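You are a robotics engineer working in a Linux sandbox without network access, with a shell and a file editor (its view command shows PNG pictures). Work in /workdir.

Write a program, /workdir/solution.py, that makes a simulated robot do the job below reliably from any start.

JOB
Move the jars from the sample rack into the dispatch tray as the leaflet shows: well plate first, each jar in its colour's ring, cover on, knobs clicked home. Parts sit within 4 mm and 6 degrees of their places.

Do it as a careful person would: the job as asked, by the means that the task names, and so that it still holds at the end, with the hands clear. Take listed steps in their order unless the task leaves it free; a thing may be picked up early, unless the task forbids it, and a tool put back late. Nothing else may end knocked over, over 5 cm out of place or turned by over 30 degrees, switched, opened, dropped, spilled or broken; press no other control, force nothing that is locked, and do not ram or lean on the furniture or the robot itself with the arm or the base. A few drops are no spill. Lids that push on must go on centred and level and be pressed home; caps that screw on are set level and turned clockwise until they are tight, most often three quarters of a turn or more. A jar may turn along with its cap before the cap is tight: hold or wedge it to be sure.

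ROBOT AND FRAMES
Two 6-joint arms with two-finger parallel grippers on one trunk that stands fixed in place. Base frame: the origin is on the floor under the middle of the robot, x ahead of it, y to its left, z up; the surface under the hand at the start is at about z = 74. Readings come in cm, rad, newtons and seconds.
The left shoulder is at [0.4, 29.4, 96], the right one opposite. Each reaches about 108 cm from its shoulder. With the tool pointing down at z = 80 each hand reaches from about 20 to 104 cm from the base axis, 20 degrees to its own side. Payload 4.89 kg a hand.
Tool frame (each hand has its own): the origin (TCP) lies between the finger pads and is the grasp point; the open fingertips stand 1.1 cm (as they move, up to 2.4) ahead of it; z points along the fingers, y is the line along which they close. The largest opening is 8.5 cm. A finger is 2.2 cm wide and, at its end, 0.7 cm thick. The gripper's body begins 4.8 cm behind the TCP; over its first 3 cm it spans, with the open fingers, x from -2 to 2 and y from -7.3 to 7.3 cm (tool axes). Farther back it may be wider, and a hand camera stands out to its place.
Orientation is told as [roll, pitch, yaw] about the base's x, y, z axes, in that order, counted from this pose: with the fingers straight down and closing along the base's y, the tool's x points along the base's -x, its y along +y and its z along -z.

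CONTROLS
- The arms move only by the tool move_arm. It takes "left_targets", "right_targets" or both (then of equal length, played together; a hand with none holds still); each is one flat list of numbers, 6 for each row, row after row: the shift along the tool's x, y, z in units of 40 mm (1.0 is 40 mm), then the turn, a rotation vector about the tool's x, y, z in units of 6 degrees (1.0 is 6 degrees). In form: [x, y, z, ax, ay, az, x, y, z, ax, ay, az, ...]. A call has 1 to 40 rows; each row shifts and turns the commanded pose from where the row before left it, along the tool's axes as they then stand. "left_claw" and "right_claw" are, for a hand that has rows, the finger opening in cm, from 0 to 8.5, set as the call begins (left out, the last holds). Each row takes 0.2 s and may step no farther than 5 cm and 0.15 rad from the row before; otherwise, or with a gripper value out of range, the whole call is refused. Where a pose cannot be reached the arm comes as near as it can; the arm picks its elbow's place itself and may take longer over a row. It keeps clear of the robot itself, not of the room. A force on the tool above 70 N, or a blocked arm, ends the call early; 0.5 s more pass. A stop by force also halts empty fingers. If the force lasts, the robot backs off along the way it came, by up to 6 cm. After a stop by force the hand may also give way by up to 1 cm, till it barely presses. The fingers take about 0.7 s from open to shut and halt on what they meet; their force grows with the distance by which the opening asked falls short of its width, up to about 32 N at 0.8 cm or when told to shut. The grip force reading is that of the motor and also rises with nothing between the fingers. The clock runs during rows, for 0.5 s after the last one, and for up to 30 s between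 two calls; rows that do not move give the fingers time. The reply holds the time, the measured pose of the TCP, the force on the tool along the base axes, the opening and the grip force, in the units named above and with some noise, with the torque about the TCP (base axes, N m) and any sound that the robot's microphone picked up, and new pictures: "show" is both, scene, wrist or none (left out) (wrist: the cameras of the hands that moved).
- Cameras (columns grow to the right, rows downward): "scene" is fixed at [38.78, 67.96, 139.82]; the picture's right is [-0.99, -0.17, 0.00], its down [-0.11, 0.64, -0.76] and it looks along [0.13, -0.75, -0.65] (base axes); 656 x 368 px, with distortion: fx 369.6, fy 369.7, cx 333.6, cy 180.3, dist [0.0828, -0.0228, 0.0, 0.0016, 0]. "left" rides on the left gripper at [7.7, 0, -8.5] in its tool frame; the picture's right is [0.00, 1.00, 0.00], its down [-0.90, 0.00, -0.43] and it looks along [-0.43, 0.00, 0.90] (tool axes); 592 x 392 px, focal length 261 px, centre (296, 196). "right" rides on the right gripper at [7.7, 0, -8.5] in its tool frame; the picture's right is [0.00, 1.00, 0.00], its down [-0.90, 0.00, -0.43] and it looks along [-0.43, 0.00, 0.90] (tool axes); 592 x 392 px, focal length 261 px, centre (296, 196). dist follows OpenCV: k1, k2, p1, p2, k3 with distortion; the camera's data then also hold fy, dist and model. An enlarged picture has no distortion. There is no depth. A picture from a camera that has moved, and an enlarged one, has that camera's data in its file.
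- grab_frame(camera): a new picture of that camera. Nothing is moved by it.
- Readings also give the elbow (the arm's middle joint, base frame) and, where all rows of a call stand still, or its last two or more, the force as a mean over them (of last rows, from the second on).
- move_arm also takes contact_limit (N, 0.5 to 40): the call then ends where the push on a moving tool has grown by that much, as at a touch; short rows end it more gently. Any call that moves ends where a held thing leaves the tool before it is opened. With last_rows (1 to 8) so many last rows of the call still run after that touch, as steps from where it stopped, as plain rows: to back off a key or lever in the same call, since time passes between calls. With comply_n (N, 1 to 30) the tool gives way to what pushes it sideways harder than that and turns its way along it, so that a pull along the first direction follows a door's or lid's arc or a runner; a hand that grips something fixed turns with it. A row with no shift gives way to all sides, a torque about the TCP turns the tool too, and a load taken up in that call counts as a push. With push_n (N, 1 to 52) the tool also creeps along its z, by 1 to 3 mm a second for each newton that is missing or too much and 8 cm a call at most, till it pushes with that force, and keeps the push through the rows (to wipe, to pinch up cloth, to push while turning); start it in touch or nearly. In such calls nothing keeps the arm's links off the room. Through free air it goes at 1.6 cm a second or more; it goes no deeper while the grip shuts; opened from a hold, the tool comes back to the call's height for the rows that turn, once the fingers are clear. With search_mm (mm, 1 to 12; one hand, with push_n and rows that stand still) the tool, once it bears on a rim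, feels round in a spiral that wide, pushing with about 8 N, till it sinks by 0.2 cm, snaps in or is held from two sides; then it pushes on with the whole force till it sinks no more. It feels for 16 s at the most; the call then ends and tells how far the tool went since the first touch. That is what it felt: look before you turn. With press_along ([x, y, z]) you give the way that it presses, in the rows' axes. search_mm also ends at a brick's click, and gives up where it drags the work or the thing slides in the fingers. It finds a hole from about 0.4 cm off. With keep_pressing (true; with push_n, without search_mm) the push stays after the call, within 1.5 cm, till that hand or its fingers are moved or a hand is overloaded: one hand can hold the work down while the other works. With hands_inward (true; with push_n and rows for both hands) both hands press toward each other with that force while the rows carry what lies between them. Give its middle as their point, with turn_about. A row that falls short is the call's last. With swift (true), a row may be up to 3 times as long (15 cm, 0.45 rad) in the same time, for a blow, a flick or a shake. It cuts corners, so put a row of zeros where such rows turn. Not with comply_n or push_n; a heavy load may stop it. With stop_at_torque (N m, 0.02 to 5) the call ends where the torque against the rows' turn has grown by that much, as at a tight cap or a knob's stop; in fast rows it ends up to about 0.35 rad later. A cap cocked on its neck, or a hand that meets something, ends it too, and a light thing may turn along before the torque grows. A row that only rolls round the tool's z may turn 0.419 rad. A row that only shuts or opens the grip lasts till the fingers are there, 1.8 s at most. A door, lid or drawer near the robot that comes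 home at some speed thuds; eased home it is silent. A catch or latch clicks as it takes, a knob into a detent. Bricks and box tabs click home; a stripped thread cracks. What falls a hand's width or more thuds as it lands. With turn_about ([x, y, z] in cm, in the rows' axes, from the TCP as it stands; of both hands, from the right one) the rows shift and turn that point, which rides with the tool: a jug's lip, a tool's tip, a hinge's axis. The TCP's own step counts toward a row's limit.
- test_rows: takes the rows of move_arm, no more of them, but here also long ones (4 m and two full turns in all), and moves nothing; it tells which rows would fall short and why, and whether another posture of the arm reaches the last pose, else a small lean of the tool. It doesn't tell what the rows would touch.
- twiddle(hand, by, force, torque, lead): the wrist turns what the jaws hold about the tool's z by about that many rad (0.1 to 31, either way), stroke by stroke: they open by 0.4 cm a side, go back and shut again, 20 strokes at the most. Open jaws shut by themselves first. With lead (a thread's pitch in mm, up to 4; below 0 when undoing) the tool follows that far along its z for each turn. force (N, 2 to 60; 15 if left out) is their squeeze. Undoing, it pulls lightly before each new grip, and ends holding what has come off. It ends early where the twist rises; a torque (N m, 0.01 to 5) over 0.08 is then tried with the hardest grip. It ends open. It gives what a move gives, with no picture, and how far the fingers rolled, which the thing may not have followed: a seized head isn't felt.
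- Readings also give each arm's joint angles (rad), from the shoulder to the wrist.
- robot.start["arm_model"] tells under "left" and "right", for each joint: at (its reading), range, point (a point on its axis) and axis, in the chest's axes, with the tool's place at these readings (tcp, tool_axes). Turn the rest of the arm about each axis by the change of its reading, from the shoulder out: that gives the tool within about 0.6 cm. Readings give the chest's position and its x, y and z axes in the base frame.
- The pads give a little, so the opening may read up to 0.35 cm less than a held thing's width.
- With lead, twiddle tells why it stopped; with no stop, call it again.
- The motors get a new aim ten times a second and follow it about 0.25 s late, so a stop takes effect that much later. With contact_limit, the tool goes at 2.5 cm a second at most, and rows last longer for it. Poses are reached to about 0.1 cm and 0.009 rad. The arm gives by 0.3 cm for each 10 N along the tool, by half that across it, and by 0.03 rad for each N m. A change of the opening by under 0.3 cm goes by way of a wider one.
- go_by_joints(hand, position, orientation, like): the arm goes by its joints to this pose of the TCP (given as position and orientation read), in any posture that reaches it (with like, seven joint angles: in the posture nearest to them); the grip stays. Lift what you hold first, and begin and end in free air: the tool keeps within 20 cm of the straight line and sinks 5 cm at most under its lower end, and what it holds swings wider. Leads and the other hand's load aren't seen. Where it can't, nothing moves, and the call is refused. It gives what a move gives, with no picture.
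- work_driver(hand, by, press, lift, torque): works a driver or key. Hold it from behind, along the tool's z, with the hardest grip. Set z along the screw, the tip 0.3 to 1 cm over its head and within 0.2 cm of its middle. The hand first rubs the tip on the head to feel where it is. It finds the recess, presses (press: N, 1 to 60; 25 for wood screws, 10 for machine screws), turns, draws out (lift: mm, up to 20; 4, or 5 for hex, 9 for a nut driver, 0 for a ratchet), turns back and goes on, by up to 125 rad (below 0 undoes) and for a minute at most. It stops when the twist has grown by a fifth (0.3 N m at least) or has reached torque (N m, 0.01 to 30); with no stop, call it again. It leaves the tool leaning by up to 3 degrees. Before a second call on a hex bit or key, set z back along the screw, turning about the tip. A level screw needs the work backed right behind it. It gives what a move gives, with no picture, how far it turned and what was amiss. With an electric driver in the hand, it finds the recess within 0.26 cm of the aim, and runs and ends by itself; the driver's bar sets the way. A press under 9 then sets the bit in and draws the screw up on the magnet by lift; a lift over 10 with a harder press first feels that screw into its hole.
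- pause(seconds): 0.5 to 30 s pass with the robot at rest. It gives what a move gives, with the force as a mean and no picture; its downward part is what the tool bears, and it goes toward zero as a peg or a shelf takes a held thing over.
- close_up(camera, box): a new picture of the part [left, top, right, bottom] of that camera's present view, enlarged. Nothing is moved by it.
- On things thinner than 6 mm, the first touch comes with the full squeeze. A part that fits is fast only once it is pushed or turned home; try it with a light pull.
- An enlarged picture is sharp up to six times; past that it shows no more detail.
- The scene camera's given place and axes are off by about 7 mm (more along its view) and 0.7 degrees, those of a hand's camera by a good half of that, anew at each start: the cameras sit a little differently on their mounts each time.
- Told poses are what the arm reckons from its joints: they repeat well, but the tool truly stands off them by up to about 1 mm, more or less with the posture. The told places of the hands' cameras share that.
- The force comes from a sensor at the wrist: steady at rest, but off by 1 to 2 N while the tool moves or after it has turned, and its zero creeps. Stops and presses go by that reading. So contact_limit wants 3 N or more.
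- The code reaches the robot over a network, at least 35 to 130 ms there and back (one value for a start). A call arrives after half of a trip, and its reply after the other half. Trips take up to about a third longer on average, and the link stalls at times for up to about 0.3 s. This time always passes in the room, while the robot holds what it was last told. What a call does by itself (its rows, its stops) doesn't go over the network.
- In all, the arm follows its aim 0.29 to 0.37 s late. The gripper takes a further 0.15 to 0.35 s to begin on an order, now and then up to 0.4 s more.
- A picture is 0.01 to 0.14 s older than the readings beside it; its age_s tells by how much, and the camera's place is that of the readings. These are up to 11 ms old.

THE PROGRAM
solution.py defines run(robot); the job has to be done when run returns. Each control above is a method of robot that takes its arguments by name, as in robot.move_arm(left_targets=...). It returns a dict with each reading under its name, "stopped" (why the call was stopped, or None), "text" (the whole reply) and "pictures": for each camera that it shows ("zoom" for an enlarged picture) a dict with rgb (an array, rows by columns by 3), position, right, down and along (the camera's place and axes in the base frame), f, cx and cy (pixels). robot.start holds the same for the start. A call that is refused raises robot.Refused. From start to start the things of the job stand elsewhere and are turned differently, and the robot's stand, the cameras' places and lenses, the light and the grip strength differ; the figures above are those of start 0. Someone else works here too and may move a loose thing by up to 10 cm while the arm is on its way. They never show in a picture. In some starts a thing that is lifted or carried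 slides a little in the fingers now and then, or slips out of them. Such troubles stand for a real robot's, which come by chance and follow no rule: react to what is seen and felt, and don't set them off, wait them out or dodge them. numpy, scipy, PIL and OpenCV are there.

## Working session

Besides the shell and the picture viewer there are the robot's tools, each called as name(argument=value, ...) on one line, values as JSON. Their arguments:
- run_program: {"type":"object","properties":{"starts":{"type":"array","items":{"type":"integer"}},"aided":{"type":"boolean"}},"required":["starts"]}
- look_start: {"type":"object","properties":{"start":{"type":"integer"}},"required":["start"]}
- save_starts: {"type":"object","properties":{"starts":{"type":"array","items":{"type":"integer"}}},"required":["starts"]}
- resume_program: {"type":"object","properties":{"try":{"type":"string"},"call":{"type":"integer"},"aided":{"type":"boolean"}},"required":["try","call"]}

Start 0 reads:
time_s: 0.0
left_position: [60.27, 3.33, 101.47]
left_orientation: [0.0, 0.0, 0.0]
left_force: [0.0, 0.0, 0.0]
left_ft_torque: [0.0, 0.0, 0.0]
left_gripper_width: 8.51
left_gripper_force: 0.1
left_joint angles: [0.417, 0.417, 0.0, 1.391, 1.806, 1.571, 0.417]
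left_elbow: [21.42, 34.41, 134.9]
right_position: [58.16, -51.11, 99.99]
right_orientation: [-0.003, 0.002, 0.005]
right_force: [0.0, 0.0, 0.0]
right_ft_torque: [0.0, 0.0, 0.0]
right_gripper_width: 8.51
right_gripper_force: 0.0
right_joint angles: [-0.428, 0.108, 0.0, 1.829, 1.937, 1.574, -0.433]
right_elbow: [10.5, -43.29, 138.22]
chest position: [0.01, -0.0, 96.01]
chest axes: [[1.0, 0.0004, 0.0], [-0.0004, 1.0, 0.0], [0.0, 0.0, 1.0]]
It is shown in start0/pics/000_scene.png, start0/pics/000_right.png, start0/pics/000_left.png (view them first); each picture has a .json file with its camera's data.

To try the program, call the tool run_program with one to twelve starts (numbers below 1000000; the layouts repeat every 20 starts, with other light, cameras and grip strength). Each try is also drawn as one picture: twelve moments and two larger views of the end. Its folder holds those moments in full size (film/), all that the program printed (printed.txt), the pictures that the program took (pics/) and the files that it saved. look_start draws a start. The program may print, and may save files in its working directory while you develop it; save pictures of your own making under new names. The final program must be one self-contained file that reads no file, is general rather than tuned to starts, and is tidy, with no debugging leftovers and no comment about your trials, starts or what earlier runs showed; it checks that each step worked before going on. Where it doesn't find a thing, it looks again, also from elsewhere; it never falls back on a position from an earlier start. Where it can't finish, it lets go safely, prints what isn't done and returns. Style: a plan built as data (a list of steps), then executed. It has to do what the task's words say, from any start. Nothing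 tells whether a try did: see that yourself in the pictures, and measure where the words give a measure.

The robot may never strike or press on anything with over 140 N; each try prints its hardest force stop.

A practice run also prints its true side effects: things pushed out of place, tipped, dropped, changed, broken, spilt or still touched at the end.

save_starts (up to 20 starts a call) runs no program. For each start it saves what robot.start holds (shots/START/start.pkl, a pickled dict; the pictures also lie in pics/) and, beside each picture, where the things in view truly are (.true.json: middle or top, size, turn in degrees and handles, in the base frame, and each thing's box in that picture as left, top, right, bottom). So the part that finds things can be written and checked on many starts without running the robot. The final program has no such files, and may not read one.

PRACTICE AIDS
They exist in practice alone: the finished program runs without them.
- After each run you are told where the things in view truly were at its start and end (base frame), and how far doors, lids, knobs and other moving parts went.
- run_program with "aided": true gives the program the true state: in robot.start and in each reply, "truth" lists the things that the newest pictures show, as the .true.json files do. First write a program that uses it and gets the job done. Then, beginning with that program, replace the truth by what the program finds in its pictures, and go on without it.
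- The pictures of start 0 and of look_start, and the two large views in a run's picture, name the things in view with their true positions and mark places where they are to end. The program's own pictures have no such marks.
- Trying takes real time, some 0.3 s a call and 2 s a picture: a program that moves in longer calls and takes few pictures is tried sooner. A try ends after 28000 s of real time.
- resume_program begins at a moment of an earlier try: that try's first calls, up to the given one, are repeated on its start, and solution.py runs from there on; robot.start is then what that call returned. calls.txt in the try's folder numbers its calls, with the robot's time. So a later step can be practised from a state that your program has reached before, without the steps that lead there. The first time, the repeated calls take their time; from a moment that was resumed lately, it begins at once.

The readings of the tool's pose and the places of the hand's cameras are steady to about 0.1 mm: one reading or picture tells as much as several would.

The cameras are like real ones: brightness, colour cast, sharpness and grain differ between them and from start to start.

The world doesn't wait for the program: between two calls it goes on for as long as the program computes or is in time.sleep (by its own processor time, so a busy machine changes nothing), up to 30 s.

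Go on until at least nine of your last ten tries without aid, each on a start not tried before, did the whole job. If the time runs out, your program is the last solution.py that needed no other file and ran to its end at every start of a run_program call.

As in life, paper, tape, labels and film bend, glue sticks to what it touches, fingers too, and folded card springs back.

```bash
cd /workdir; ls -laR . | head -50; cat start0/pics/*.json; nproc; free -g
```

```text
.:
total 16
drwxr-xr-x  4 agent agent 4096 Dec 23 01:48 .
drwxr-xr-x 22 root  root  4096 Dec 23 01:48 ..
drwxr-xr-x  2 agent agent 4096 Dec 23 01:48 pics
drwxr-xr-x  3 agent agent 4096 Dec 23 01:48 start0

./pics:
total 8
drwxr-xr-x 2 agent agent 4096 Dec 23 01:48 .
drwxr-xr-x 4 agent agent 4096 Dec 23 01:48 ..

./start0:
total 12
drwxr-xr-x 3 agent agent 4096 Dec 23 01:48 .
drwxr-xr-x 4 agent agent 4096 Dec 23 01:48 ..
drwxr-xr-x 2 agent agent 4096 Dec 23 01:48 pics

./start0/pics:
total 1112
drwxr-xr-x 2 agent agent   4096 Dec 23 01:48 .
drwxr-xr-x 3 agent agent   4096 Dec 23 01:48 ..
-rw-r--r-- 1 agent agent    192 Jan  1  1970 000_left.json
-rw-r--r-- 1 agent agent 411318 Jan  1  1970 000_left.png
-rw-r--r-- 1 agent agent    195 Jan  1  1970 000_right.json
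-rw-r--r-- 1 agent agent 318931 Jan  1  1970 000_right.png
-rw-r--r-- 1 agent agent    271 Jan  1  1970 000_scene.json
-rw-r--r-- 1 agent agent 384662 Jan  1  1970 000_scene.png
{"position": [52.72, 3.39, 109.95], "right": [-0.0014, 1.0, 0.0011], "down": [0.9033, 0.0009, 0.4289], "along": [0.4289, 0.0016, -0.9033], "f": 261.4, "cx": 296.0, "cy": 196.0, "age_s": 0.038}{"position": [50.49, -51.08, 108.51], "right": [-0.0058, 1.0, -0.0026], "down": [0.9039, 0.0064, 0.4277], "along": [0.4277, 0.0002, -0.9039], "f": 261.4, "cx": 296.0, "cy": 196.0, "age_s": 0.025}{"position": [38.78, 67.96, 139.82], "right": [-0.9861, -0.1659, 0.0], "down": [-0.108, 0.6423, -0.7588], "along": [0.1259, -0.7483, -0.6514], "f": 369.6, "cx": 333.6, "cy": 180.3, "fy": 369.7, "dist": [0.0828, -0.0228, 0.0, 0.0016, 0], "model": "radial", "age_s": 0.064}2
               total        used        free      shared  buff/cache   available
Mem:               3           0           3           0           0           3
Swap:              0           0           0
```

View /workdir/start0/pics/000_scene.png

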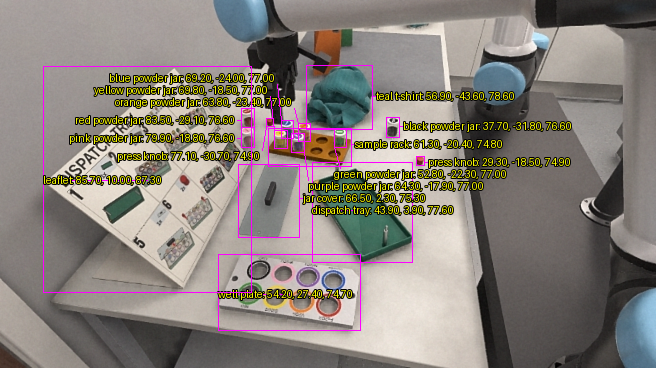

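View /workdir/start0/pics/000_right.png

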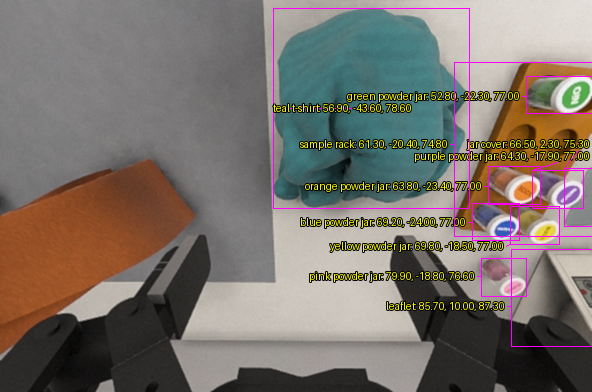

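View /workdir/start0/pics/000_left.png

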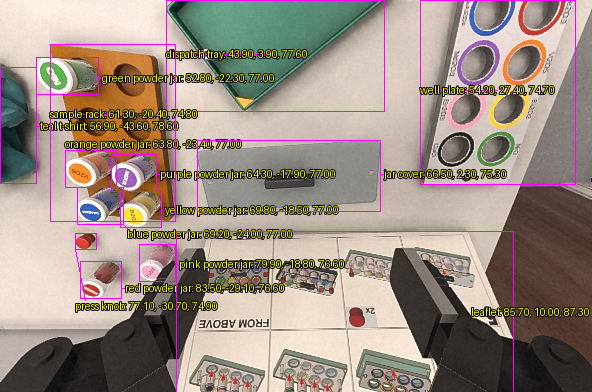

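save_starts(starts=[0,1,2,3,4,5,6,7,8,9,10,11,12,13,14,15,16,17,18,19])

```text
shots/0: start.pkl, pics/000_scene.true.json, pics/000_right.true.json, pics/000_left.true.json
shots/1: start.pkl, pics/000_scene.true.json, pics/000_right.true.json, pics/000_left.true.json
shots/2: start.pkl, pics/000_scene.true.json, pics/000_right.true.json, pics/000_left.true.json
shots/3: start.pkl, pics/000_scene.true.json, pics/000_right.true.json, pics/000_left.true.json
shots/4: start.pkl, pics/000_scene.true.json, pics/000_right.true.json, pics/000_left.true.json
shots/5: start.pkl, pics/000_scene.true.json, pics/000_right.true.json, pics/000_left.true.json
shots/6: start.pkl, pics/000_scene.true.json, pics/000_right.true.json, pics/000_left.true.json
shots/7: start.pkl, pics/000_scene.true.json, pics/000_right.true.json, pics/000_left.true.json
shots/8: start.pkl, pics/000_scene.true.json, pics/000_right.true.json, pics/000_left.true.json
shots/9: start.pkl, pics/000_scene.true.json, pics/000_right.true.json, pics/000_left.true.json
shots/10: start.pkl, pics/000_scene.true.json, pics/000_right.true.json, pics/000_left.true.json
shots/11: start.pkl, pics/000_scene.true.json, pics/000_right.true.json, pics/000_left.true.json
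shots/12: start.pkl, pics/000_scene.true.json, pics/000_right.true.json, pics/000_left.true.json
shots/13: start.pkl, pics/000_scene.true.json, pics/000_right.true.json, pics/000_left.true.json
shots/14: start.pkl, pics/000_scene.true.json, pics/000_right.true.json, pics/000_left.true.json
shots/15: start.pkl, pics/000_scene.true.json, pics/000_right.true.json, pics/000_left.true.json
shots/16: start.pkl, pics/000_scene.true.json, pics/000_right.true.json, pics/000_left.true.json
shots/17: start.pkl, pics/000_scene.true.json, pics/000_right.true.json, pics/000_left.true.json
shots/18: start.pkl, pics/000_scene.true.json, pics/000_right.true.json, pics/000_left.true.json
shots/19: start.pkl, pics/000_scene.true.json, pics/000_right.true.json, pics/000_left.true.json
```

```bash
cd /workdir; ls -R shots | head -30; ls pics; for f in shots/0/pics/*.true.json; do echo $f; cat $f; echo; done; python3 -c "import cv2,scipy,numpy,sys;print(cv2.__version__,scipy.__version__,numpy.__version__,sys.version)"; pip list 2>/dev/null
```

```text
shots:
0
1
10
11
12
13
14
15
16
17
18
19
2
3
4
5
6
7
8
9

shots/0:
pics
start.pkl

shots/0/pics:
000_left.json
000_left.png
000_left.true.json
shots/0/pics/000_left.true.json
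{"time_s": 0.0, "things": [{"name": "dispatch tray", "centre": [43.9, 3.9, 77.6], "size": [26.8, 13.0, 7.2], "yaw": 126.0, "tilt": 0, "foot_top_z": [74.0, 81.2], "box": [166, 0, 384, 111]}, {"name": "well plate", "centre": [54.2, 27.4, 74.7], "size": [25.8, 12.0, 1.4], "yaw": 1.0, "tilt": 0, "foot_top_z": [74.0, 75.4], "box": [420, 0, 575, 184]}, {"name": "red powder jar", "centre": [83.5, -29.1, 76.6], "size": [3.6, 3.6, 5.2], "yaw": -131.0, "tilt": 0, "foot_top_z": [74.0, 79.2], "box": [80, 261, 121, 298]}, {"name": "orange powder jar", "centre": [63.8, -23.4, 77.0], "size": [3.6, 3.6, 5.2], "yaw": -120.0, "tilt": 0, "foot_top_z": [74.4, 79.6], "box": [65, 150, 116, 187]}, {"name": "yellow powder jar", "centre": [69.8, -18.5, 77.0], "size": [3.6, 3.6, 5.2], "yaw": -5.0, "tilt": 0, "foot_top_z": [74.4, 79.6], "box": [120, 191, 161, 227]}, {"name": "green powder jar", "centre": [52.8, -22.3, 77.0], "size": [3.6, 3.6, 5.2], "yaw": -166.0, "tilt": 0, "foot_top_z": [74.4, 79.6], "box": [36, 57, 98, 94]}, {"name": "blue powder jar", "centre": [69.2, -24.0, 77.0], "size": [3.6, 3.6, 5.2], "yaw": -97.0, "tilt": 0, "foot_top_z": [74.4, 79.6], "box": [77, 187, 123, 224]}, {"name": "purple powder jar", "centre": [64.3, -17.9, 77.0], "size": [3.6, 3.6, 5.2], "yaw": -28.0, "tilt": 0, "foot_top_z": [74.4, 79.6], "box": [111, 154, 156, 191]}, {"name": "pink powder jar", "centre": [79.9, -18.8, 76.6], "size": [3.6, 3.6, 5.2], "yaw": -42.0, "tilt": 0, "foot_top_z": [74.0, 79.2], "box": [139, 244, 175, 281]}, {"name": "black powder jar", "centre": [37.7, -31.8, 76.6], "size": [3.6, 3.6, 5.2], "yaw": -91.0, "tilt": 0, "foot_top_z": [74.0, 79.2]}, {"name": "jar cover", "centre": [66.5, 2.3, 75.3], "size": [25.8, 9.6, 2.6], "yaw": -86.0, "tilt": 0, "foot_top_z": [74.0, 76.6], "box": [197,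 140, 380, 211]}, {"name": "press knob", "centre": [77.1, -30.7, 74.9], "size": [2.2, 2.2, 1.8], "yaw": 59.0, "tilt": 0, "foot_top_z": [74.0, 75.8], "box": [75, 233, 96, 249]}, {"name": "press knob", "centre": [29.3, -18.5, 74.9], "size": [2.2, 2.2, 1.8], "yaw": 54.0, "tilt": 0, "foot_top_z": [74.0, 75.8]}, {"name": "teal t-shirt", "centre": [56.9, -43.6, 78.6], "corners": [[48.2, -52.2, 80.8], [66.4, -53.8, 75.5], [64.9, -34.1, 74.5], [52.3, -31.8, 75.0]], "top_z": 88.1, "own_corners": [[66.7, -47.9, 74.2], [63.5, -46.0, 74.1], [66.6, -39.6, 77.1], [66.5, -41.0, 74.4]], "lies_open": 0.12, "neck": [51.0, -41.4, 81.9], "box": [0, 67, 36, 183]}, {"name": "leaflet", "centre": [85.7, 10.0, 87.3], "size": [42.0, 19.3, 26.5], "yaw": -89.0, "tilt": 0, "foot_top_z": [74.0, 100.5], "box": [176, 231, 513, 392]}, {"name": "sample rack", "centre": [61.3, -20.4, 74.8], "size": [22.5, 11.5, 1.6], "yaw": -6.0, "tilt": 0, "foot_top_z": [74.0, 75.5], "box": [50, 44, 175, 221]}]}
shots/0/pics/000_right.true.json
{"time_s": 0.0, "things": [{"name": "dispatch tray", "centre": [43.9, 3.9, 77.6], "size": [26.8, 13.0, 7.2], "yaw": 126.0, "tilt": 0, "foot_top_z": [74.0, 81.2]}, {"name": "well plate", "centre": [54.2, 27.4, 74.7], "size": [25.8, 12.0, 1.4], "yaw": 1.0, "tilt": 0, "foot_top_z": [74.0, 75.4]}, {"name": "red powder jar", "centre": [83.5, -29.1, 76.6], "size": [3.6, 3.6, 5.2], "yaw": -131.0, "tilt": 0, "foot_top_z": [74.0, 79.2]}, {"name": "orange powder jar", "centre": [63.8, -23.4, 77.0], "size": [3.6, 3.6, 5.2], "yaw": -120.0, "tilt": 0, "foot_top_z": [74.4, 79.6], "box": [488, 166, 540, 204]}, {"name": "yellow powder jar", "centre": [69.8, -18.5, 77.0], "size": [3.6, 3.6, 5.2], "yaw": -5.0, "tilt": 0, "foot_top_z": [74.4, 79.6], "box": [510, 206, 559, 244]}, {"name": "green powder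 jar", "centre": [52.8, -22.3, 77.0], "size": [3.6, 3.6, 5.2], "yaw": -166.0, "tilt": 0, "foot_top_z": [74.4, 79.6], "box": [526, 76, 592, 113]}, {"name": "blue powder jar", "centre": [69.2, -24.0, 77.0], "size": [3.6, 3.6, 5.2], "yaw": -97.0, "tilt": 0, "foot_top_z": [74.4, 79.6], "box": [472, 203, 519, 240]}, {"name": "purple powder jar", "centre": [64.3, -17.9, 77.0], "size": [3.6, 3.6, 5.2], "yaw": -28.0, "tilt": 0, "foot_top_z": [74.4, 79.6], "box": [532, 170, 583, 208]}, {"name": "pink powder jar", "centre": [79.9, -18.8, 76.6], "size": [3.6, 3.6, 5.2], "yaw": -42.0, "tilt": 0, "foot_top_z": [74.0, 79.2], "box": [481, 258, 526, 296]}, {"name": "black powder jar", "centre": [37.7, -31.8, 76.6], "size": [3.6, 3.6, 5.2], "yaw": -91.0, "tilt": 0, "foot_top_z": [74.0, 79.2]}, {"name": "jar cover", "centre": [66.5, 2.3, 75.3], "size": [25.8, 9.6, 2.6], "yaw": -86.0, "tilt": 0, "foot_top_z": [74.0, 76.6], "box": [564, 168, 592, 226]}, {"name": "press knob", "centre": [77.1, -30.7, 74.9], "size": [2.2, 2.2, 1.8], "yaw": 59.0, "tilt": 0, "foot_top_z": [74.0, 75.8]}, {"name": "press knob", "centre": [29.3, -18.5, 74.9], "size": [2.2, 2.2, 1.8], "yaw": 54.0, "tilt": 0, "foot_top_z": [74.0, 75.8]}, {"name": "teal t-shirt", "centre": [56.9, -43.6, 78.6], "corners": [[48.2, -52.2, 80.8], [66.4, -53.8, 75.5], [64.9, -34.1, 74.5], [52.3, -31.8, 75.0]], "top_z": 88.1, "own_corners": [[66.7, -47.9, 74.2], [63.5, -46.0, 74.1], [66.6, -39.6, 77.1], [66.5, -41.0, 74.4]], "lies_open": 0.12, "neck": [51.0, -41.4, 81.9], "box": [273, 8, 469, 208]}, {"name": "leaflet", "centre": [85.7, 10.0, 87.3], "size": [42.0, 19.3, 26.5], "yaw": -89.0, "tilt": 0, "foot_top_z": [74.0, 100.5], "box": [511, 249, 592, 346]}, {"name": "sample rack", "centre": [61.3, -20.4, 74.8], "size": [22.5, 11.5, 1.6],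 "yaw": -6.0, "tilt": 0, "foot_top_z": [74.0, 75.5], "box": [454, 62, 592, 236]}]}
shots/0/pics/000_scene.true.json
{"time_s": 0.0, "things": [{"name": "dispatch tray", "centre": [43.9, 3.9, 77.6], "size": [26.8, 13.0, 7.2], "yaw": 126.0, "tilt": 0, "foot_top_z": [74.0, 81.2], "box": [312, 162, 412, 262]}, {"name": "well plate", "centre": [54.2, 27.4, 74.7], "size": [25.8, 12.0, 1.4], "yaw": 1.0, "tilt": 0, "foot_top_z": [74.0, 75.4], "box": [218, 254, 360, 330]}, {"name": "red powder jar", "centre": [83.5, -29.1, 76.6], "size": [3.6, 3.6, 5.2], "yaw": -131.0, "tilt": 0, "foot_top_z": [74.0, 79.2], "box": [241, 108, 254, 127]}, {"name": "orange powder jar", "centre": [63.8, -23.4, 77.0], "size": [3.6, 3.6, 5.2], "yaw": -120.0, "tilt": 0, "foot_top_z": [74.4, 79.6], "box": [298, 123, 310, 141]}, {"name": "yellow powder jar", "centre": [69.8, -18.5, 77.0], "size": [3.6, 3.6, 5.2], "yaw": -5.0, "tilt": 0, "foot_top_z": [74.4, 79.6], "box": [274, 130, 287, 148]}, {"name": "green powder jar", "centre": [52.8, -22.3, 77.0], "size": [3.6, 3.6, 5.2], "yaw": -166.0, "tilt": 0, "foot_top_z": [74.4, 79.6], "box": [334, 128, 346, 147]}, {"name": "blue powder jar", "centre": [69.2, -24.0, 77.0], "size": [3.6, 3.6, 5.2], "yaw": -97.0, "tilt": 0, "foot_top_z": [74.4, 79.6], "box": [281, 120, 293, 138]}, {"name": "purple powder jar", "centre": [64.3, -17.9, 77.0], "size": [3.6, 3.6, 5.2], "yaw": -28.0, "tilt": 0, "foot_top_z": [74.4, 79.6], "box": [291, 133, 304, 152]}, {"name": "pink powder jar", "centre": [79.9, -18.8, 76.6], "size": [3.6, 3.6, 5.2], "yaw": -42.0, "tilt": 0, "foot_top_z": [74.0, 79.2], "box": [241, 127, 254, 147]}, {"name": "black powder jar", "centre": [37.7, -31.8, 76.6], "size": [3.6, 3.6, 5.2], "yaw": -91.0, "tilt": 0, "foot_top_z": [74.0, 79.2], "box": [386, 117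, 399, 137]}, {"name": "jar cover", "centre": [66.5, 2.3, 75.3], "size": [25.8, 9.6, 2.6], "yaw": -86.0, "tilt": 0, "foot_top_z": [74.0, 76.6], "box": [238, 164, 299, 237]}, {"name": "press knob", "centre": [77.1, -30.7, 74.9], "size": [2.2, 2.2, 1.8], "yaw": 59.0, "tilt": 0, "foot_top_z": [74.0, 75.8], "box": [266, 118, 273, 126]}, {"name": "press knob", "centre": [29.3, -18.5, 74.9], "size": [2.2, 2.2, 1.8], "yaw": 54.0, "tilt": 0, "foot_top_z": [74.0, 75.8], "box": [416, 156, 424, 165]}, {"name": "teal t-shirt", "centre": [56.9, -43.6, 78.6], "corners": [[48.2, -52.2, 80.8], [66.4, -53.8, 75.5], [64.9, -34.1, 74.5], [52.3, -31.8, 75.0]], "top_z": 88.1, "own_corners": [[66.7, -47.9, 74.2], [63.5, -46.0, 74.1], [66.6, -39.6, 77.1], [66.5, -41.0, 74.4]], "lies_open": 0.12, "neck": [51.0, -41.4, 81.9], "box": [306, 65, 372, 129]}, {"name": "leaflet", "centre": [85.7, 10.0, 87.3], "size": [42.0, 19.3, 26.5], "yaw": -89.0, "tilt": 0, "foot_top_z": [74.0, 100.5], "box": [43, 66, 251, 292]}, {"name": "sample rack", "centre": [61.3, -20.4, 74.8], "size": [22.5, 11.5, 1.6], "yaw": -6.0, "tilt": 0, "foot_top_z": [74.0, 75.5], "box": [268, 128, 351, 166]}]}
4.12.0 1.16.1 2.3.5 3.13.15 (main, Aug  5 2026, 12:25:43) [GCC 15.3.0]
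```

```bash
cd /workdir; mkdir -p dev view; cat > dev/mont.py <<'E'
import cv2,numpy as np,sys
def mont(files,cols,out,scale=1.0,labels=None):
    ims=[cv2.imread(f) if isinstance(f,str) else f for f in files]
    if scale!=1: ims=[cv2.resize(i,None,fx=scale,fy=scale,interpolation=cv2.INTER_AREA if scale<1 else cv2.INTER_CUBIC) for i in ims]
    h=max(i.shape[0] for i in ims);w=max(i.shape[1] for i in ims)
    rows=(len(ims)+cols-1)//cols
    M=np.zeros((rows*h,cols*w,3),np.uint8)
    for k,i in enumerate(ims):
        i=i.copy()
        if i.ndim==2: i=np.dstack([i]*3)
        if labels: 
            cv2.putText(i,str(labels[k]),(4,18),0,0.6,(0,0,0),3);cv2.putText(i,str(labels[k]),(4,18),0,0.6,(0,255,255),1)
        M[k//cols*h:k//cols*h+i.shape[0],k%cols*w:k%cols*w+i.shape[1]]=i
    cv2.imwrite(out,M)
if __name__=="__main__":
    mont(sys.argv[4:],int(sys.argv[2]),sys.argv[1],float(sys.argv[3]),[f[-28:] for f in sys.argv[4:]])
E
python3 - <<'E'
import sys,json,pickle
sys.path.insert(0,'dev')
from mont import mont
for k in range(4):
    r=range(k*6,min(20,k*6+6))
    mont([f'shots/{i}/pics/000_scene.png' for i in r],2,f'view/sc{k}.png',1.0,list(r))
for i in range(20):
    s=pickle.load(open(f'shots/{i}/start.pkl','rb'))
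    print(i,s['left_position'],s['right_position'],s['left_orientation'],s['chest position'],s['pictures']['scene']['position'])
    t=json.load(open(f'shots/{i}/pics/000_scene.true.json'))
    print('   '+'; '.join(f"{x['name'].replace(' powder jar','')} {x['centre']} {x.get('yaw','') if 'jar' not in x['name'] or 'cover' in x['name'] else ''}"+(f" {x.get('size')}" if 'powder' not in x['name'] and 'knob' not in x['name'] else '') for x in t['things']))
print({k:v for k,v in s.items() if k!='pictures'})
E
```

```text
0 [60.27, 3.33, 101.47] [58.16, -51.11, 99.99] [0.0, 0.0, 0.0] [0.01, -0.0, 96.01] [ 38.78  67.96 139.82]
   dispatch tray [43.9, 3.9, 77.6] 126.0 [26.8, 13.0, 7.2]; well plate [54.2, 27.4, 74.7] 1.0 [25.8, 12.0, 1.4]; red [83.5, -29.1, 76.6] ; orange [63.8, -23.4, 77.0] ; yellow [69.8, -18.5, 77.0] ; green [52.8, -22.3, 77.0] ; blue [69.2, -24.0, 77.0] ; purple [64.3, -17.9, 77.0] ; pink [79.9, -18.8, 76.6] ; black [37.7, -31.8, 76.6] ; jar cover [66.5, 2.3, 75.3] -86.0 [25.8, 9.6, 2.6]; press knob [77.1, -30.7, 74.9] 59.0; press knob [29.3, -18.5, 74.9] 54.0; teal t-shirt [56.9, -43.6, 78.6]  None; leaflet [85.7, 10.0, 87.3] -89.0 [42.0, 19.3, 26.5]; sample rack [61.3, -20.4, 74.8] -6.0 [22.5, 11.5, 1.6]
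1 [51.84, 21.3, 99.27] [51.54, -22.17, 104.16] [0.0, 0.0, 0.0] [-0.02, 0.0, 95.98] [-17.64  99.44 153.98]
   dispatch tray [63.3, 23.2, 77.6] -87.0 [26.8, 13.0, 7.2]; well plate [65.8, 47.7, 74.7] 5.0 [25.8, 12.0, 1.4]; red [49.1, 27.5, 76.6] ; orange [56.1, -8.5, 76.6] ; yellow [79.8, 2.8, 77.0] ; green [86.8, 2.0, 76.6] ; blue [76.0, -9.1, 76.6] ; purple [94.2, -6.1, 76.6] ; pink [50.7, 14.6, 76.6] ; black [42.8, 5.2, 76.6] ; jar cover [77.5, 23.0, 75.3] -90.0 [25.8, 9.6, 2.6]; press knob [48.3, 4.6, 74.9] -75.0; press knob [47.3, -9.4, 74.9] -142.0; teal t-shirt [66.9, -23.6, 78.6]  None; sample rack [71.5, 0.0, 74.8] 0.0 [22.5, 11.5, 1.6]
2 [61.97, 32.75, 101.58] [60.04, -17.93, 109.48] [0.0, 0.0, 0.0] [-0.01, -0.01, 96.01] [ 50.31 -60.87 153.16]
   dispatch tray [52.7, 20.6, 77.6] 177.0 [26.8, 13.0, 7.2]; well plate [76.9, 38.6, 74.7] 3.0 [25.8, 12.0, 1.4]; red [63.2, -13.8, 76.6] ; orange [74.1, 11.0, 76.6] ; yellow [84.8, -7.2, 77.0] ; green [103.3, -13.3, 76.6] ; blue [47.7, -11.9, 76.6] ; purple [79.3, -7.2, 77.0] ; pink [73.8, -12.7, 77.0] ; black [92.4, -14.4, 76.6] ; jar cover [83.9, 12.9, 75.3] -87.0 [25.8, 9.6, 2.6]; press knob [63.9, 10.0, 74.9] -91.0; press knob [54.2, -7.2, 74.9] 48.0; teal t-shirt [71.9, -33.6, 78.6]  None; sample rack [76.5, -10.0, 74.8] 0.0 [22.5, 11.5, 1.6]
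3 [50.88, 23.46, 107.27] [63.21, -25.43, 107.38] [0.0, 0.0, 0.0] [-0.01, 0.0, 95.99] [ 24.05  73.86 147.91]
   dispatch tray [52.5, 18.0, 77.6] -90.0 [26.8, 13.0, 7.2]; well plate [59.4, 41.4, 74.7] 3.0 [25.8, 12.0, 1.4]; red [38.7, 16.6, 76.6] ; orange [62.4, -16.0, 76.6] ; yellow [70.3, -1.0, 77.0] ; green [33.3, -0.3, 76.6] ; blue [81.9, -7.9, 76.6] ; purple [49.9, -13.9, 76.6] ; pink [41.2, -6.8, 76.6] ; black [39.9, 6.0, 76.6] ; jar cover [68.3, 19.1, 75.3] -95.0 [25.8, 9.6, 2.6]; press knob [35.4, -9.1, 74.9] -93.0; press knob [41.4, -0.6, 74.9] 46.0; teal t-shirt [56.9, -28.6, 78.6]  None; sample rack [62.0, -3.4, 74.8] -2.0 [22.5, 11.5, 1.6]; leaflet [86.4, 19.9, 87.3] -88.0 [42.0, 19.3, 26.5]
4 [56.26, 36.07, 109.44] [61.46, -15.04, 99.91] [0.0, 0.0, 0.0] [-0.01, -0.01, 96.0] [  6.11  69.66 147.64]
   dispatch tray [52.2, 24.4, 77.6] -87.0 [26.8, 13.0, 7.2]; well plate [56.2, 46.5, 74.7] 0.0 [25.8, 12.0, 1.4]; red [29.3, 8.5, 76.6] ; orange [79.4, -0.7, 76.6] ; yellow [69.8, 2.8, 77.0] ; green [39.3, 0.0, 76.6] ; blue [62.9, -10.9, 76.6] ; purple [64.3, 2.8, 77.0] ; pink [71.9, -10.0, 76.6] ; black [41.1, 6.8, 76.6] ; jar cover [68.6, 21.5, 75.3] -82.0 [25.8, 9.6, 2.6]; press knob [39.5, 22.4, 74.9] -49.0; press knob [38.7, 15.8, 74.9] -108.0; teal t-shirt [56.9, -23.6, 78.6]  None; sample rack [61.5, 0.0, 74.8] 0.0 [22.5, 11.5, 1.6]; leaflet [86.3, 29.0, 87.3] -90.0 [42.0, 19.3, 26.5]
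5 [57.69, 35.57, 100.55] [62.71, -21.32, 107.3] [0.0, 0.0, 0.0] [0.0, -0.03, 95.98] [ 21.26 -12.25 180.06]
   dispatch tray [52.2, 16.2, 77.6] -92.0 [26.8, 13.0, 7.2]; well plate [54.3, 43.3, 74.7] 1.0 [25.8, 12.0, 1.4]; red [57.9, -2.2, 77.0] ; orange [28.1, 0.6, 76.6] ; yellow [68.9, -2.1, 77.0] ; green [52.4, -7.7, 77.0] ; blue [64.5, -14.7, 76.6] ; purple [29.5, -8.2, 76.6] ; pink [57.9, -7.7, 77.0] ; black [79.4, -10.3, 76.6] ; jar cover [66.1, 18.2, 75.3] -92.0 [25.8, 9.6, 2.6]; press knob [41.1, -5.2, 74.9] 156.0; press knob [39.0, 9.8, 74.9] 161.0; teal t-shirt [56.9, -28.6, 78.6]  None; sample rack [60.7, -4.9, 74.8] 0.0 [22.5, 11.5, 1.6]; leaflet [85.3, 17.4, 87.3] -94.0 [42.0, 19.3, 26.5]
6 [60.63, 24.91, 106.31] [51.44, -22.27, 107.01] [-0.002, 0.0, 0.0] [-0.01, -0.0, 96.01] [ 13.56  13.02 179.08]
   dispatch tray [53.8, 6.6, 77.6] -93.0 [26.8, 13.0, 7.2]; well plate [59.8, 31.9, 74.7] -8.0 [25.8, 12.0, 1.4]; red [59.9, -22.9, 76.6] ; orange [83.4, -18.4, 76.6] ; yellow [41.5, -26.9, 76.6] ; green [39.3, -15.6, 76.6] ; blue [69.8, -17.8, 77.0] ; purple [64.3, -12.3, 77.0] ; pink [70.2, -25.4, 76.6] ; black [32.6, 6.3, 76.6] ; jar cover [67.5, 8.0, 75.3] -90.0 [25.8, 9.6, 2.6]; press knob [39.2, -6.2, 74.9] -179.0; press knob [40.6, 3.0, 74.9] -43.0; teal t-shirt [56.9, -38.6, 78.6]  None; sample rack [61.5, -15.0, 74.8] 0.0 [22.5, 11.5, 1.6]; leaflet [86.6, 12.7, 87.3] -92.0 [42.0, 19.3, 26.5]
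7 [58.68, 27.62, 105.09] [63.6, -28.47, 101.8] [-0.002, 0.0, 0.002] [0.01, 0.0, 95.99] [ 24.57  76.73 135.54]
   dispatch tray [45.6, 12.9, 77.6] -10.0 [26.8, 13.0, 7.2]; well plate [44.7, 31.6, 74.7] 171.0 [25.8, 12.0, 1.4]; red [56.0, 0.2, 76.6] ; orange [63.8, -13.4, 77.0] ; yellow [75.3, -21.2, 76.6] ; green [52.8, -13.8, 77.0] ; blue [69.3, -13.2, 77.0] ; purple [45.9, -21.3, 76.6] ; pink [79.3, -14.4, 76.6] ; black [47.3, -7.6, 76.6] ; jar cover [67.5, 13.0, 75.3] -90.0 [25.8, 9.6, 2.6]; press knob [49.3, -1.3, 74.9] 53.0; press knob [25.8, -0.1, 74.9] 46.0; teal t-shirt [56.9, -33.6, 78.6]  None; sample rack [60.9, -10.7, 74.8] 2.0 [22.5, 11.5, 1.6]; leaflet [84.6, 13.0, 87.3] -92.0 [42.0, 19.3, 26.5]
8 [62.84, 42.14, 107.68] [54.71, -11.93, 104.82] [0.0, 0.0, 0.0] [0.01, 0.03, 96.0] [ 16.1   71.18 152.4 ]
   dispatch tray [52.4, 19.5, 77.6] -91.0 [26.8, 13.0, 7.2]; well plate [57.3, 41.0, 74.7] -2.0 [25.8, 12.0, 1.4]; red [35.3, -9.2, 76.6] ; orange [40.1, 6.6, 76.6] ; yellow [67.0, -2.3, 77.0] ; green [48.1, -15.2, 76.6] ; blue [68.4, -7.6, 77.0] ; purple [61.7, -3.6, 77.0] ; pink [78.6, -8.9, 76.6] ; black [51.0, -6.4, 77.0] ; jar cover [68.2, 19.7, 75.3] -91.0 [25.8, 9.6, 2.6]; press knob [30.3, 3.6, 74.9] 131.0; press knob [38.4, 20.7, 74.9] 95.0; sample rack [59.7, -7.0, 74.8] 14.0 [22.5, 11.5, 1.6]; teal t-shirt [56.9, -28.6, 78.6]  None; leaflet [86.3, 21.0, 87.3] -85.0 [42.0, 19.3, 26.5]
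9 [61.08, 36.75, 103.38] [57.39, -21.92, 99.63] [0.0, 0.0, 0.0] [-0.0, 0.01, 96.0] [ 18.54 -31.05 163.99]
   dispatch tray [41.3, 13.5, 77.6] -179.0 [26.8, 13.0, 7.2]; well plate [45.1, 37.6, 74.7] 17.0 [25.8, 12.0, 1.4]; red [93.8, -7.6, 76.6] ; orange [49.4, -10.6, 76.6] ; yellow [74.8, -2.2, 77.0] ; green [52.2, -2.3, 76.6] ; blue [79.5, -16.1, 76.6] ; purple [62.1, 13.7, 76.6] ; pink [35.3, -13.1, 76.6] ; black [42.4, -1.4, 76.6] ; jar cover [72.2, 18.7, 75.3] -85.0 [25.8, 9.6, 2.6]; press knob [36.5, 0.1, 74.9] -97.0; press knob [56.4, 24.7, 74.9] 35.0; teal t-shirt [61.9, -28.6, 78.6]  None; sample rack [66.5, -5.0, 74.8] 0.0 [22.5, 11.5, 1.6]; leaflet [92.0, 20.2, 87.3] -89.0 [42.0, 19.3, 26.5]
10 [54.36, 30.01, 101.27] [59.42, -18.21, 104.29] [0.003, -0.002, -0.002] [0.0, 0.02, 95.97] [ 21.34 -23.95 162.27]
   dispatch tray [55.0, 17.6, 77.6] -86.0 [26.8, 13.0, 7.2]; well plate [61.4, 41.7, 74.7] 3.0 [25.8, 12.0, 1.4]; red [32.2, 15.6, 76.6] ; orange [68.4, -9.6, 77.0] ; yellow [73.8, -3.9, 77.0] ; green [34.0, 7.1, 76.6] ; blue [73.9, -9.4, 77.0] ; purple [84.4, -12.6, 76.6] ; pink [62.9, -9.7, 77.0] ; black [57.3, -4.3, 77.0] ; jar cover [71.0, 14.7, 75.3] -91.0 [25.8, 9.6, 2.6]; press knob [49.7, -6.7, 74.9] -103.0; press knob [41.4, 20.5, 74.9] 47.0; teal t-shirt [61.9, -28.6, 78.6]  None; sample rack [65.6, -6.9, 74.8] 1.0 [22.5, 11.5, 1.6]; leaflet [89.5, 14.2, 87.3] -90.0 [42.0, 19.3, 26.5]
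11 [61.1, 26.54, 107.04] [70.69, -31.38, 99.37] [0.0, 0.0, 0.002] [0.0, -0.02, 96.0] [ 19.76  -8.28 176.23]
   dispatch tray [58.6, 9.8, 77.6] -88.0 [26.8, 13.0, 7.2]; well plate [61.7, 33.1, 74.7] 2.0 [25.8, 12.0, 1.4]; red [63.3, -10.0, 77.0] ; orange [49.4, -11.7, 76.6] ; yellow [85.0, -19.7, 76.6] ; green [57.5, -15.2, 77.0] ; blue [42.3, -24.3, 76.6] ; purple [67.2, -24.8, 76.6] ; pink [34.6, 5.0, 76.6] ; black [45.0, -4.8, 76.6] ; jar cover [72.5, 8.0, 75.3] -90.0 [25.8, 9.6, 2.6]; press knob [37.4, -10.7, 74.9] -111.0; press knob [44.2, 8.5, 74.9] -83.0; teal t-shirt [61.9, -38.6, 78.6]  None; sample rack [65.9, -12.9, 74.8] -3.0 [22.5, 11.5, 1.6]; leaflet [91.5, 9.4, 87.3] -88.0 [42.0, 19.3, 26.5]
12 [56.54, 37.79, 101.04] [53.45, -16.87, 102.7] [0.0, 0.0, 0.0] [-0.01, -0.02, 96.01] [ 27.35 113.65 172.02]
   dispatch tray [68.6, 23.9, 77.6] -91.0 [26.8, 13.0, 7.2]; well plate [73.3, 46.3, 74.7] 2.0 [25.8, 12.0, 1.4]; red [53.8, 27.4, 76.6] ; orange [46.7, -0.1, 76.6] ; yellow [85.0, 4.4, 77.0] ; green [53.3, -1.9, 76.6] ; blue [85.3, -1.1, 77.0] ; purple [50.2, 17.0, 76.6] ; pink [61.6, -0.8, 76.6] ; black [94.7, -8.6, 76.6] ; jar cover [82.5, 22.3, 75.3] -90.0 [25.8, 9.6, 2.6]; press knob [71.2, -9.1, 74.9] -161.0; press knob [56.0, 10.9, 74.9] -7.0; teal t-shirt [71.9, -23.6, 78.6]  None; sample rack [76.9, 1.1, 74.8] 3.0 [22.5, 11.5, 1.6]
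13 [47.36, 38.9, 104.74] [54.34, -13.94, 106.0] [0.0, 0.0, -0.002] [0.01, -0.0, 96.01] [ 37.53  28.55 181.32]
   dispatch tray [62.2, 23.8, 77.6] -96.0 [26.8, 13.0, 7.2]; well plate [69.5, 45.6, 74.7] -1.0 [25.8, 12.0, 1.4]; red [56.5, 4.6, 76.6] ; orange [54.7, -3.7, 76.6] ; yellow [94.3, -7.0, 76.6] ; green [37.7, 3.6, 76.6] ; blue [73.9, -8.3, 76.6] ; purple [74.3, 2.8, 77.0] ; pink [63.3, -8.1, 76.6] ; black [48.1, 13.1, 76.6] ; jar cover [77.5, 23.0, 75.3] -90.0 [25.8, 9.6, 2.6]; press knob [44.9, -13.5, 74.9] 116.0; press knob [50.8, 29.0, 74.9] -171.0; teal t-shirt [66.9, -23.6, 78.6]  None; sample rack [71.5, 0.0, 74.8] 0.0 [22.5, 11.5, 1.6]
14 [58.38, 17.94, 99.51] [62.99, -28.87, 102.3] [0.0, 0.0, 0.0] [-0.02, 0.01, 96.0] [ 14.07   9.78 212.3 ]
   dispatch tray [54.0, 15.3, 77.6] -89.0 [26.8, 13.0, 7.2]; well plate [57.2, 38.6, 74.7] 4.0 [25.8, 12.0, 1.4]; red [36.3, 16.7, 76.6] ; orange [76.8, -12.7, 76.6] ; yellow [69.5, -6.9, 77.0] ; green [52.7, -11.4, 77.0] ; blue [70.5, -21.5, 76.6] ; purple [64.0, -6.6, 77.0] ; pink [34.1, -4.3, 76.6] ; black [36.1, -17.5, 76.6] ; jar cover [69.3, 16.6, 75.3] -92.0 [25.8, 9.6, 2.6]; press knob [37.4, -23.9, 74.9] -12.0; press knob [45.3, -8.2, 74.9] 154.0; teal t-shirt [56.9, -33.6, 78.6]  None; leaflet [87.9, 17.2, 87.3] -89.0 [42.0, 19.3, 26.5]; sample rack [61.1, -9.2, 74.8] -3.0 [22.5, 11.5, 1.6]
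15 [65.6, 19.37, 105.34] [65.46, -35.81, 105.38] [0.0, 0.0, 0.002] [-0.01, 0.01, 95.98] [ 30.8   99.03 162.69]
   dispatch tray [63.7, 8.2, 77.6] -89.0 [26.8, 13.0, 7.2]; well plate [59.6, 32.5, 74.7] -5.0 [25.8, 12.0, 1.4]; red [53.6, -9.2, 76.6] ; orange [73.0, -17.0, 77.0] ; yellow [95.6, -17.8, 76.6] ; green [41.6, -5.3, 76.6] ; blue [78.5, -17.4, 77.0] ; purple [50.1, -2.8, 76.6] ; pink [67.5, -16.7, 77.0] ; black [52.6, -24.6, 76.6] ; jar cover [77.5, 8.0, 75.3] -90.0 [25.8, 9.6, 2.6]; press knob [54.1, 16.5, 74.9] -114.0; press knob [50.4, 11.5, 74.9] -76.0; teal t-shirt [66.9, -38.6, 78.6]  None; leaflet [95.5, 13.2, 87.3] -95.0 [42.0, 19.3, 26.5]; sample rack [70.4, -14.1, 74.8] -3.0 [22.5, 11.5, 1.6]
16 [55.75, 6.06, 103.7] [54.49, -44.99, 102.38] [0.0, 0.0, -0.002] [-0.01, -0.0, 95.99] [ 32.25  -4.18 182.67]
   dispatch tray [52.0, 2.5, 77.6] -94.0 [26.8, 13.0, 7.2]; well plate [46.3, 25.7, 74.7] 6.0 [25.8, 12.0, 1.4]; red [40.5, -7.8, 76.6] ; orange [83.0, -27.9, 76.6] ; yellow [69.8, -17.3, 77.0] ; green [49.1, -29.4, 76.6] ; blue [69.8, -22.8, 77.0] ; purple [41.0, -26.4, 76.6] ; pink [58.8, -22.8, 77.0] ; black [86.1, -19.0, 76.6] ; jar cover [68.6, 4.1, 75.3] 95.0 [25.8, 9.6, 2.6]; press knob [31.9, -11.9, 74.9] -82.0; press knob [33.7, -17.3, 74.9] -119.0; teal t-shirt [56.9, -43.6, 78.6]  None; leaflet [86.9, 6.9, 87.3] -88.0 [42.0, 19.3, 26.5]; sample rack [61.5, -20.0, 74.8] 0.0 [22.5, 11.5, 1.6]
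17 [61.79, 43.8, 108.81] [53.2, -17.76, 99.47] [-0.005, -0.002, 0.004] [0.01, -0.02, 96.01] [ 20.45  82.97 139.3 ]
   dispatch tray [52.5, 20.1, 77.6] -92.0 [26.8, 13.0, 7.2]; well plate [53.4, 43.3, 74.7] -176.0 [25.8, 12.0, 1.4]; red [39.5, -9.1, 76.6] ; orange [63.3, -5.6, 77.0] ; yellow [80.5, -12.8, 76.6] ; green [34.5, 8.5, 76.6] ; blue [67.5, -15.0, 76.6] ; purple [31.6, -1.0, 76.6] ; pink [57.8, -5.9, 77.0] ; black [52.0, -0.7, 77.0] ; jar cover [68.0, 18.8, 75.3] -93.0 [25.8, 9.6, 2.6]; press knob [40.2, -0.8, 74.9] 32.0; press knob [39.4, 25.0, 74.9] 59.0; teal t-shirt [56.9, -28.6, 78.6]  None; sample rack [60.4, -3.0, 74.8] 3.0 [22.5, 11.5, 1.6]; leaflet [85.2, 16.3, 87.3] -88.0 [42.0, 19.3, 26.5]
18 [59.96, 16.71, 104.79] [64.77, -38.69, 101.43] [0.0, 0.0, 0.0] [0.0, -0.01, 96.0] [  4.02  87.08 163.53]
   dispatch tray [57.5, 13.0, 77.6] -90.0 [26.8, 13.0, 7.2]; well plate [60.3, 35.0, 74.7] 0.0 [25.8, 12.0, 1.4]; red [45.5, 15.7, 76.6] ; orange [76.6, -22.0, 76.6] ; yellow [75.2, -6.6, 77.0] ; green [29.6, -4.7, 76.6] ; blue [75.1, -12.1, 77.0] ; purple [41.7, -2.7, 76.6] ; pink [88.3, -16.7, 76.6] ; black [58.7, -6.2, 77.0] ; jar cover [70.7, 11.3, 75.3] -89.0 [25.8, 9.6, 2.6]; press knob [52.7, -19.8, 74.9] 98.0; press knob [47.5, -5.6, 74.9] 69.0; teal t-shirt [61.9, -33.6, 78.6]  None; leaflet [91.5, 16.9, 87.3] -89.0 [42.0, 19.3, 26.5]; sample rack [66.9, -9.2, 74.8] -1.0 [22.5, 11.5, 1.6]
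19 [56.77, 21.61, 102.56] [57.87, -27.52, 104.35] [0.0, 0.0, 0.0] [0.02, 0.01, 96.0] [ 11.68  74.84 137.61]
   dispatch tray [57.9, 20.0, 77.6] -92.0 [26.8, 13.0, 7.2]; well plate [53.7, 43.6, 74.7] -1.0 [25.8, 12.0, 1.4]; red [39.8, 20.4, 76.6] ; orange [71.5, -15.0, 76.6] ; yellow [81.4, -14.3, 76.6] ; green [62.2, -12.6, 76.6] ; blue [82.6, -7.7, 76.6] ; purple [69.3, -2.2, 77.0] ; pink [39.2, 4.9, 76.6] ; black [46.1, -1.0, 76.6] ; jar cover [72.7, 16.6, 75.3] -94.0 [25.8, 9.6, 2.6]; press knob [46.7, 5.2, 74.9] 114.0; press knob [48.4, -9.5, 74.9] 107.0; teal t-shirt [61.9, -28.6, 78.6]  None; sample rack [66.5, -5.0, 74.8] 0.0 [22.5, 11.5, 1.6]; leaflet [91.5, 19.2, 87.3] -92.0 [42.0, 19.3, 26.5]
{'stopped': None, 'text': 'time_s: 0.0\nleft_position: [56.77, 21.61, 102.56]\nleft_orientation: [0.0, 0.0, 0.0]\nleft_force: [0.0, 0.0, 0.0]\nleft_ft_torque: [0.0, 0.0, 0.0]\nleft_gripper_width: 8.51\nleft_gripper_force: 0.0\nleft_joint angles: [0.134, 0.129, 0.0, 1.735, 1.866, 1.571, 0.134]\nleft_elbow: [11.39, 40.59, 138.13]\nright_position: [57.87, -27.52, 104.35]\nright_orientation: [-0.002, -0.002, 0.004]\nright_force: [0.0, 0.0, 0.0]\nright_ft_torque: [0.0, 0.0, 0.0]\nright_gripper_width: 8.51\nright_gripper_force: 0.0\nright_joint angles: [0.023, 0.099, 0.0, 1.724, 1.824, 1.573, 0.019]\nright_elbow: [10.18, -41.2, 138.3]\nchest position: [0.02, 0.01, 96.0]\nchest axes: [[1.0, 0.0, 0.0], [0.0, 1.0, 0.0], [0.0, 0.0, 1.0]]', 'time_s': 0.0, 'left_position': [56.77, 21.61, 102.56], 'left_orientation': [0.0, 0.0, 0.0], 'left_force': [0.0, 0.0, 0.0], 'left_ft_torque': [0.0, 0.0, 0.0], 'left_gripper_width': 8.51, 'left_gripper_force': 0.0, 'left_joint angles': [0.134, 0.129, 0.0, 1.735, 1.866, 1.571, 0.134], 'left_elbow': [11.39, 40.59, 138.13], 'right_position': [57.87, -27.52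, 104.35], 'right_orientation': [-0.002, -0.002, 0.004], 'right_force': [0.0, 0.0, 0.0], 'right_ft_torque': [0.0, 0.0, 0.0], 'right_gripper_width': 8.51, 'right_gripper_force': 0.0, 'right_joint angles': [0.023, 0.099, 0.0, 1.724, 1.824, 1.573, 0.019], 'right_elbow': [10.18, -41.2, 138.3], 'chest position': [0.02, 0.01, 96.0], 'chest axes': [[1.0, 0.0, 0.0], [0.0, 1.0, 0.0], [0.0, 0.0, 1.0]], 'arm_model': {'left': {'at': [0.13422, 0.13003, 0.0, 1.73503, 1.86558, 1.57045, 0.13439], 'range': [[-2.96706, 2.96706], [-1.65806, 1.95477], [0.0, 0.0], [0.03491, 2.86234], [-1.15192, 4.76475], [-2.96706, 2.96706], [-3.05433, 3.05433]], 'point': [[6.0, 42.0, 0.0], [4.15, 28.32, 0.0], [4.15, 28.32, 0.0], [11.37, 40.57, 42.14], [48.54, 35.55, 30.77], [46.84, 22.96, 30.77], [56.76, 21.62, 20.78]], 'axis': [[0.0, 0.0, -1.0], [0.1338, 0.991, 0.0], [0.0, 0.0, 0.0], [0.1338, 0.991, 0.0], [-0.1338, -0.991, 0.0], [0.991, -0.1338, 0.0005], [-0.0005, 0.0003, 1.0]], 'slides': [False, False, False, False, False, False, False], 'tcp': [56.77, 21.62, 6.57], 'tool_axes': [[-1.0, -0.0002, -0.0005], [-0.0002, 1.0, -0.0003], [0.0005, -0.0003, -1.0]]}, 'right': {'at': [0.02182, 0.09896, 0.0, 1.72369, 1.82387, 1.57272, 0.01902], 'range': [[-2.96706, 2.96706], [-1.65806, 1.95477], [0.0, 0.0], [0.03491, 2.86234], [-1.15192, 4.76475], [-2.96706, 2.96706], [-3.05433, 3.05433]], 'point': [[6.0, -42.0, 0.0], [5.7, -28.2, 0.0], [5.7, -28.2, 0.0], [10.18, -41.21, 42.29], [48.14, -40.38, 32.53], [47.86, -27.68, 32.53], [57.87, -27.48, 22.54]], 'axis': [[0.0, 0.0, 1.0], [-0.0219, 0.9998, 0.0], [0.0, 0.0, 0.0], [-0.0219, 0.9998, 0.0], [0.0219, -0.9998, 0.0], [-0.9998, -0.0219, -0.0012], [0.0013, -0.002, -1.0]], 'slides': [False, False, False, False, False, False, False], 'tcp': [57.89, -27.51, 8.33], 'tool_axes':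 [[-1.0, -0.0029, -0.0013], [-0.0029, 1.0, -0.002], [0.0013, -0.002, -1.0]]}}}
```

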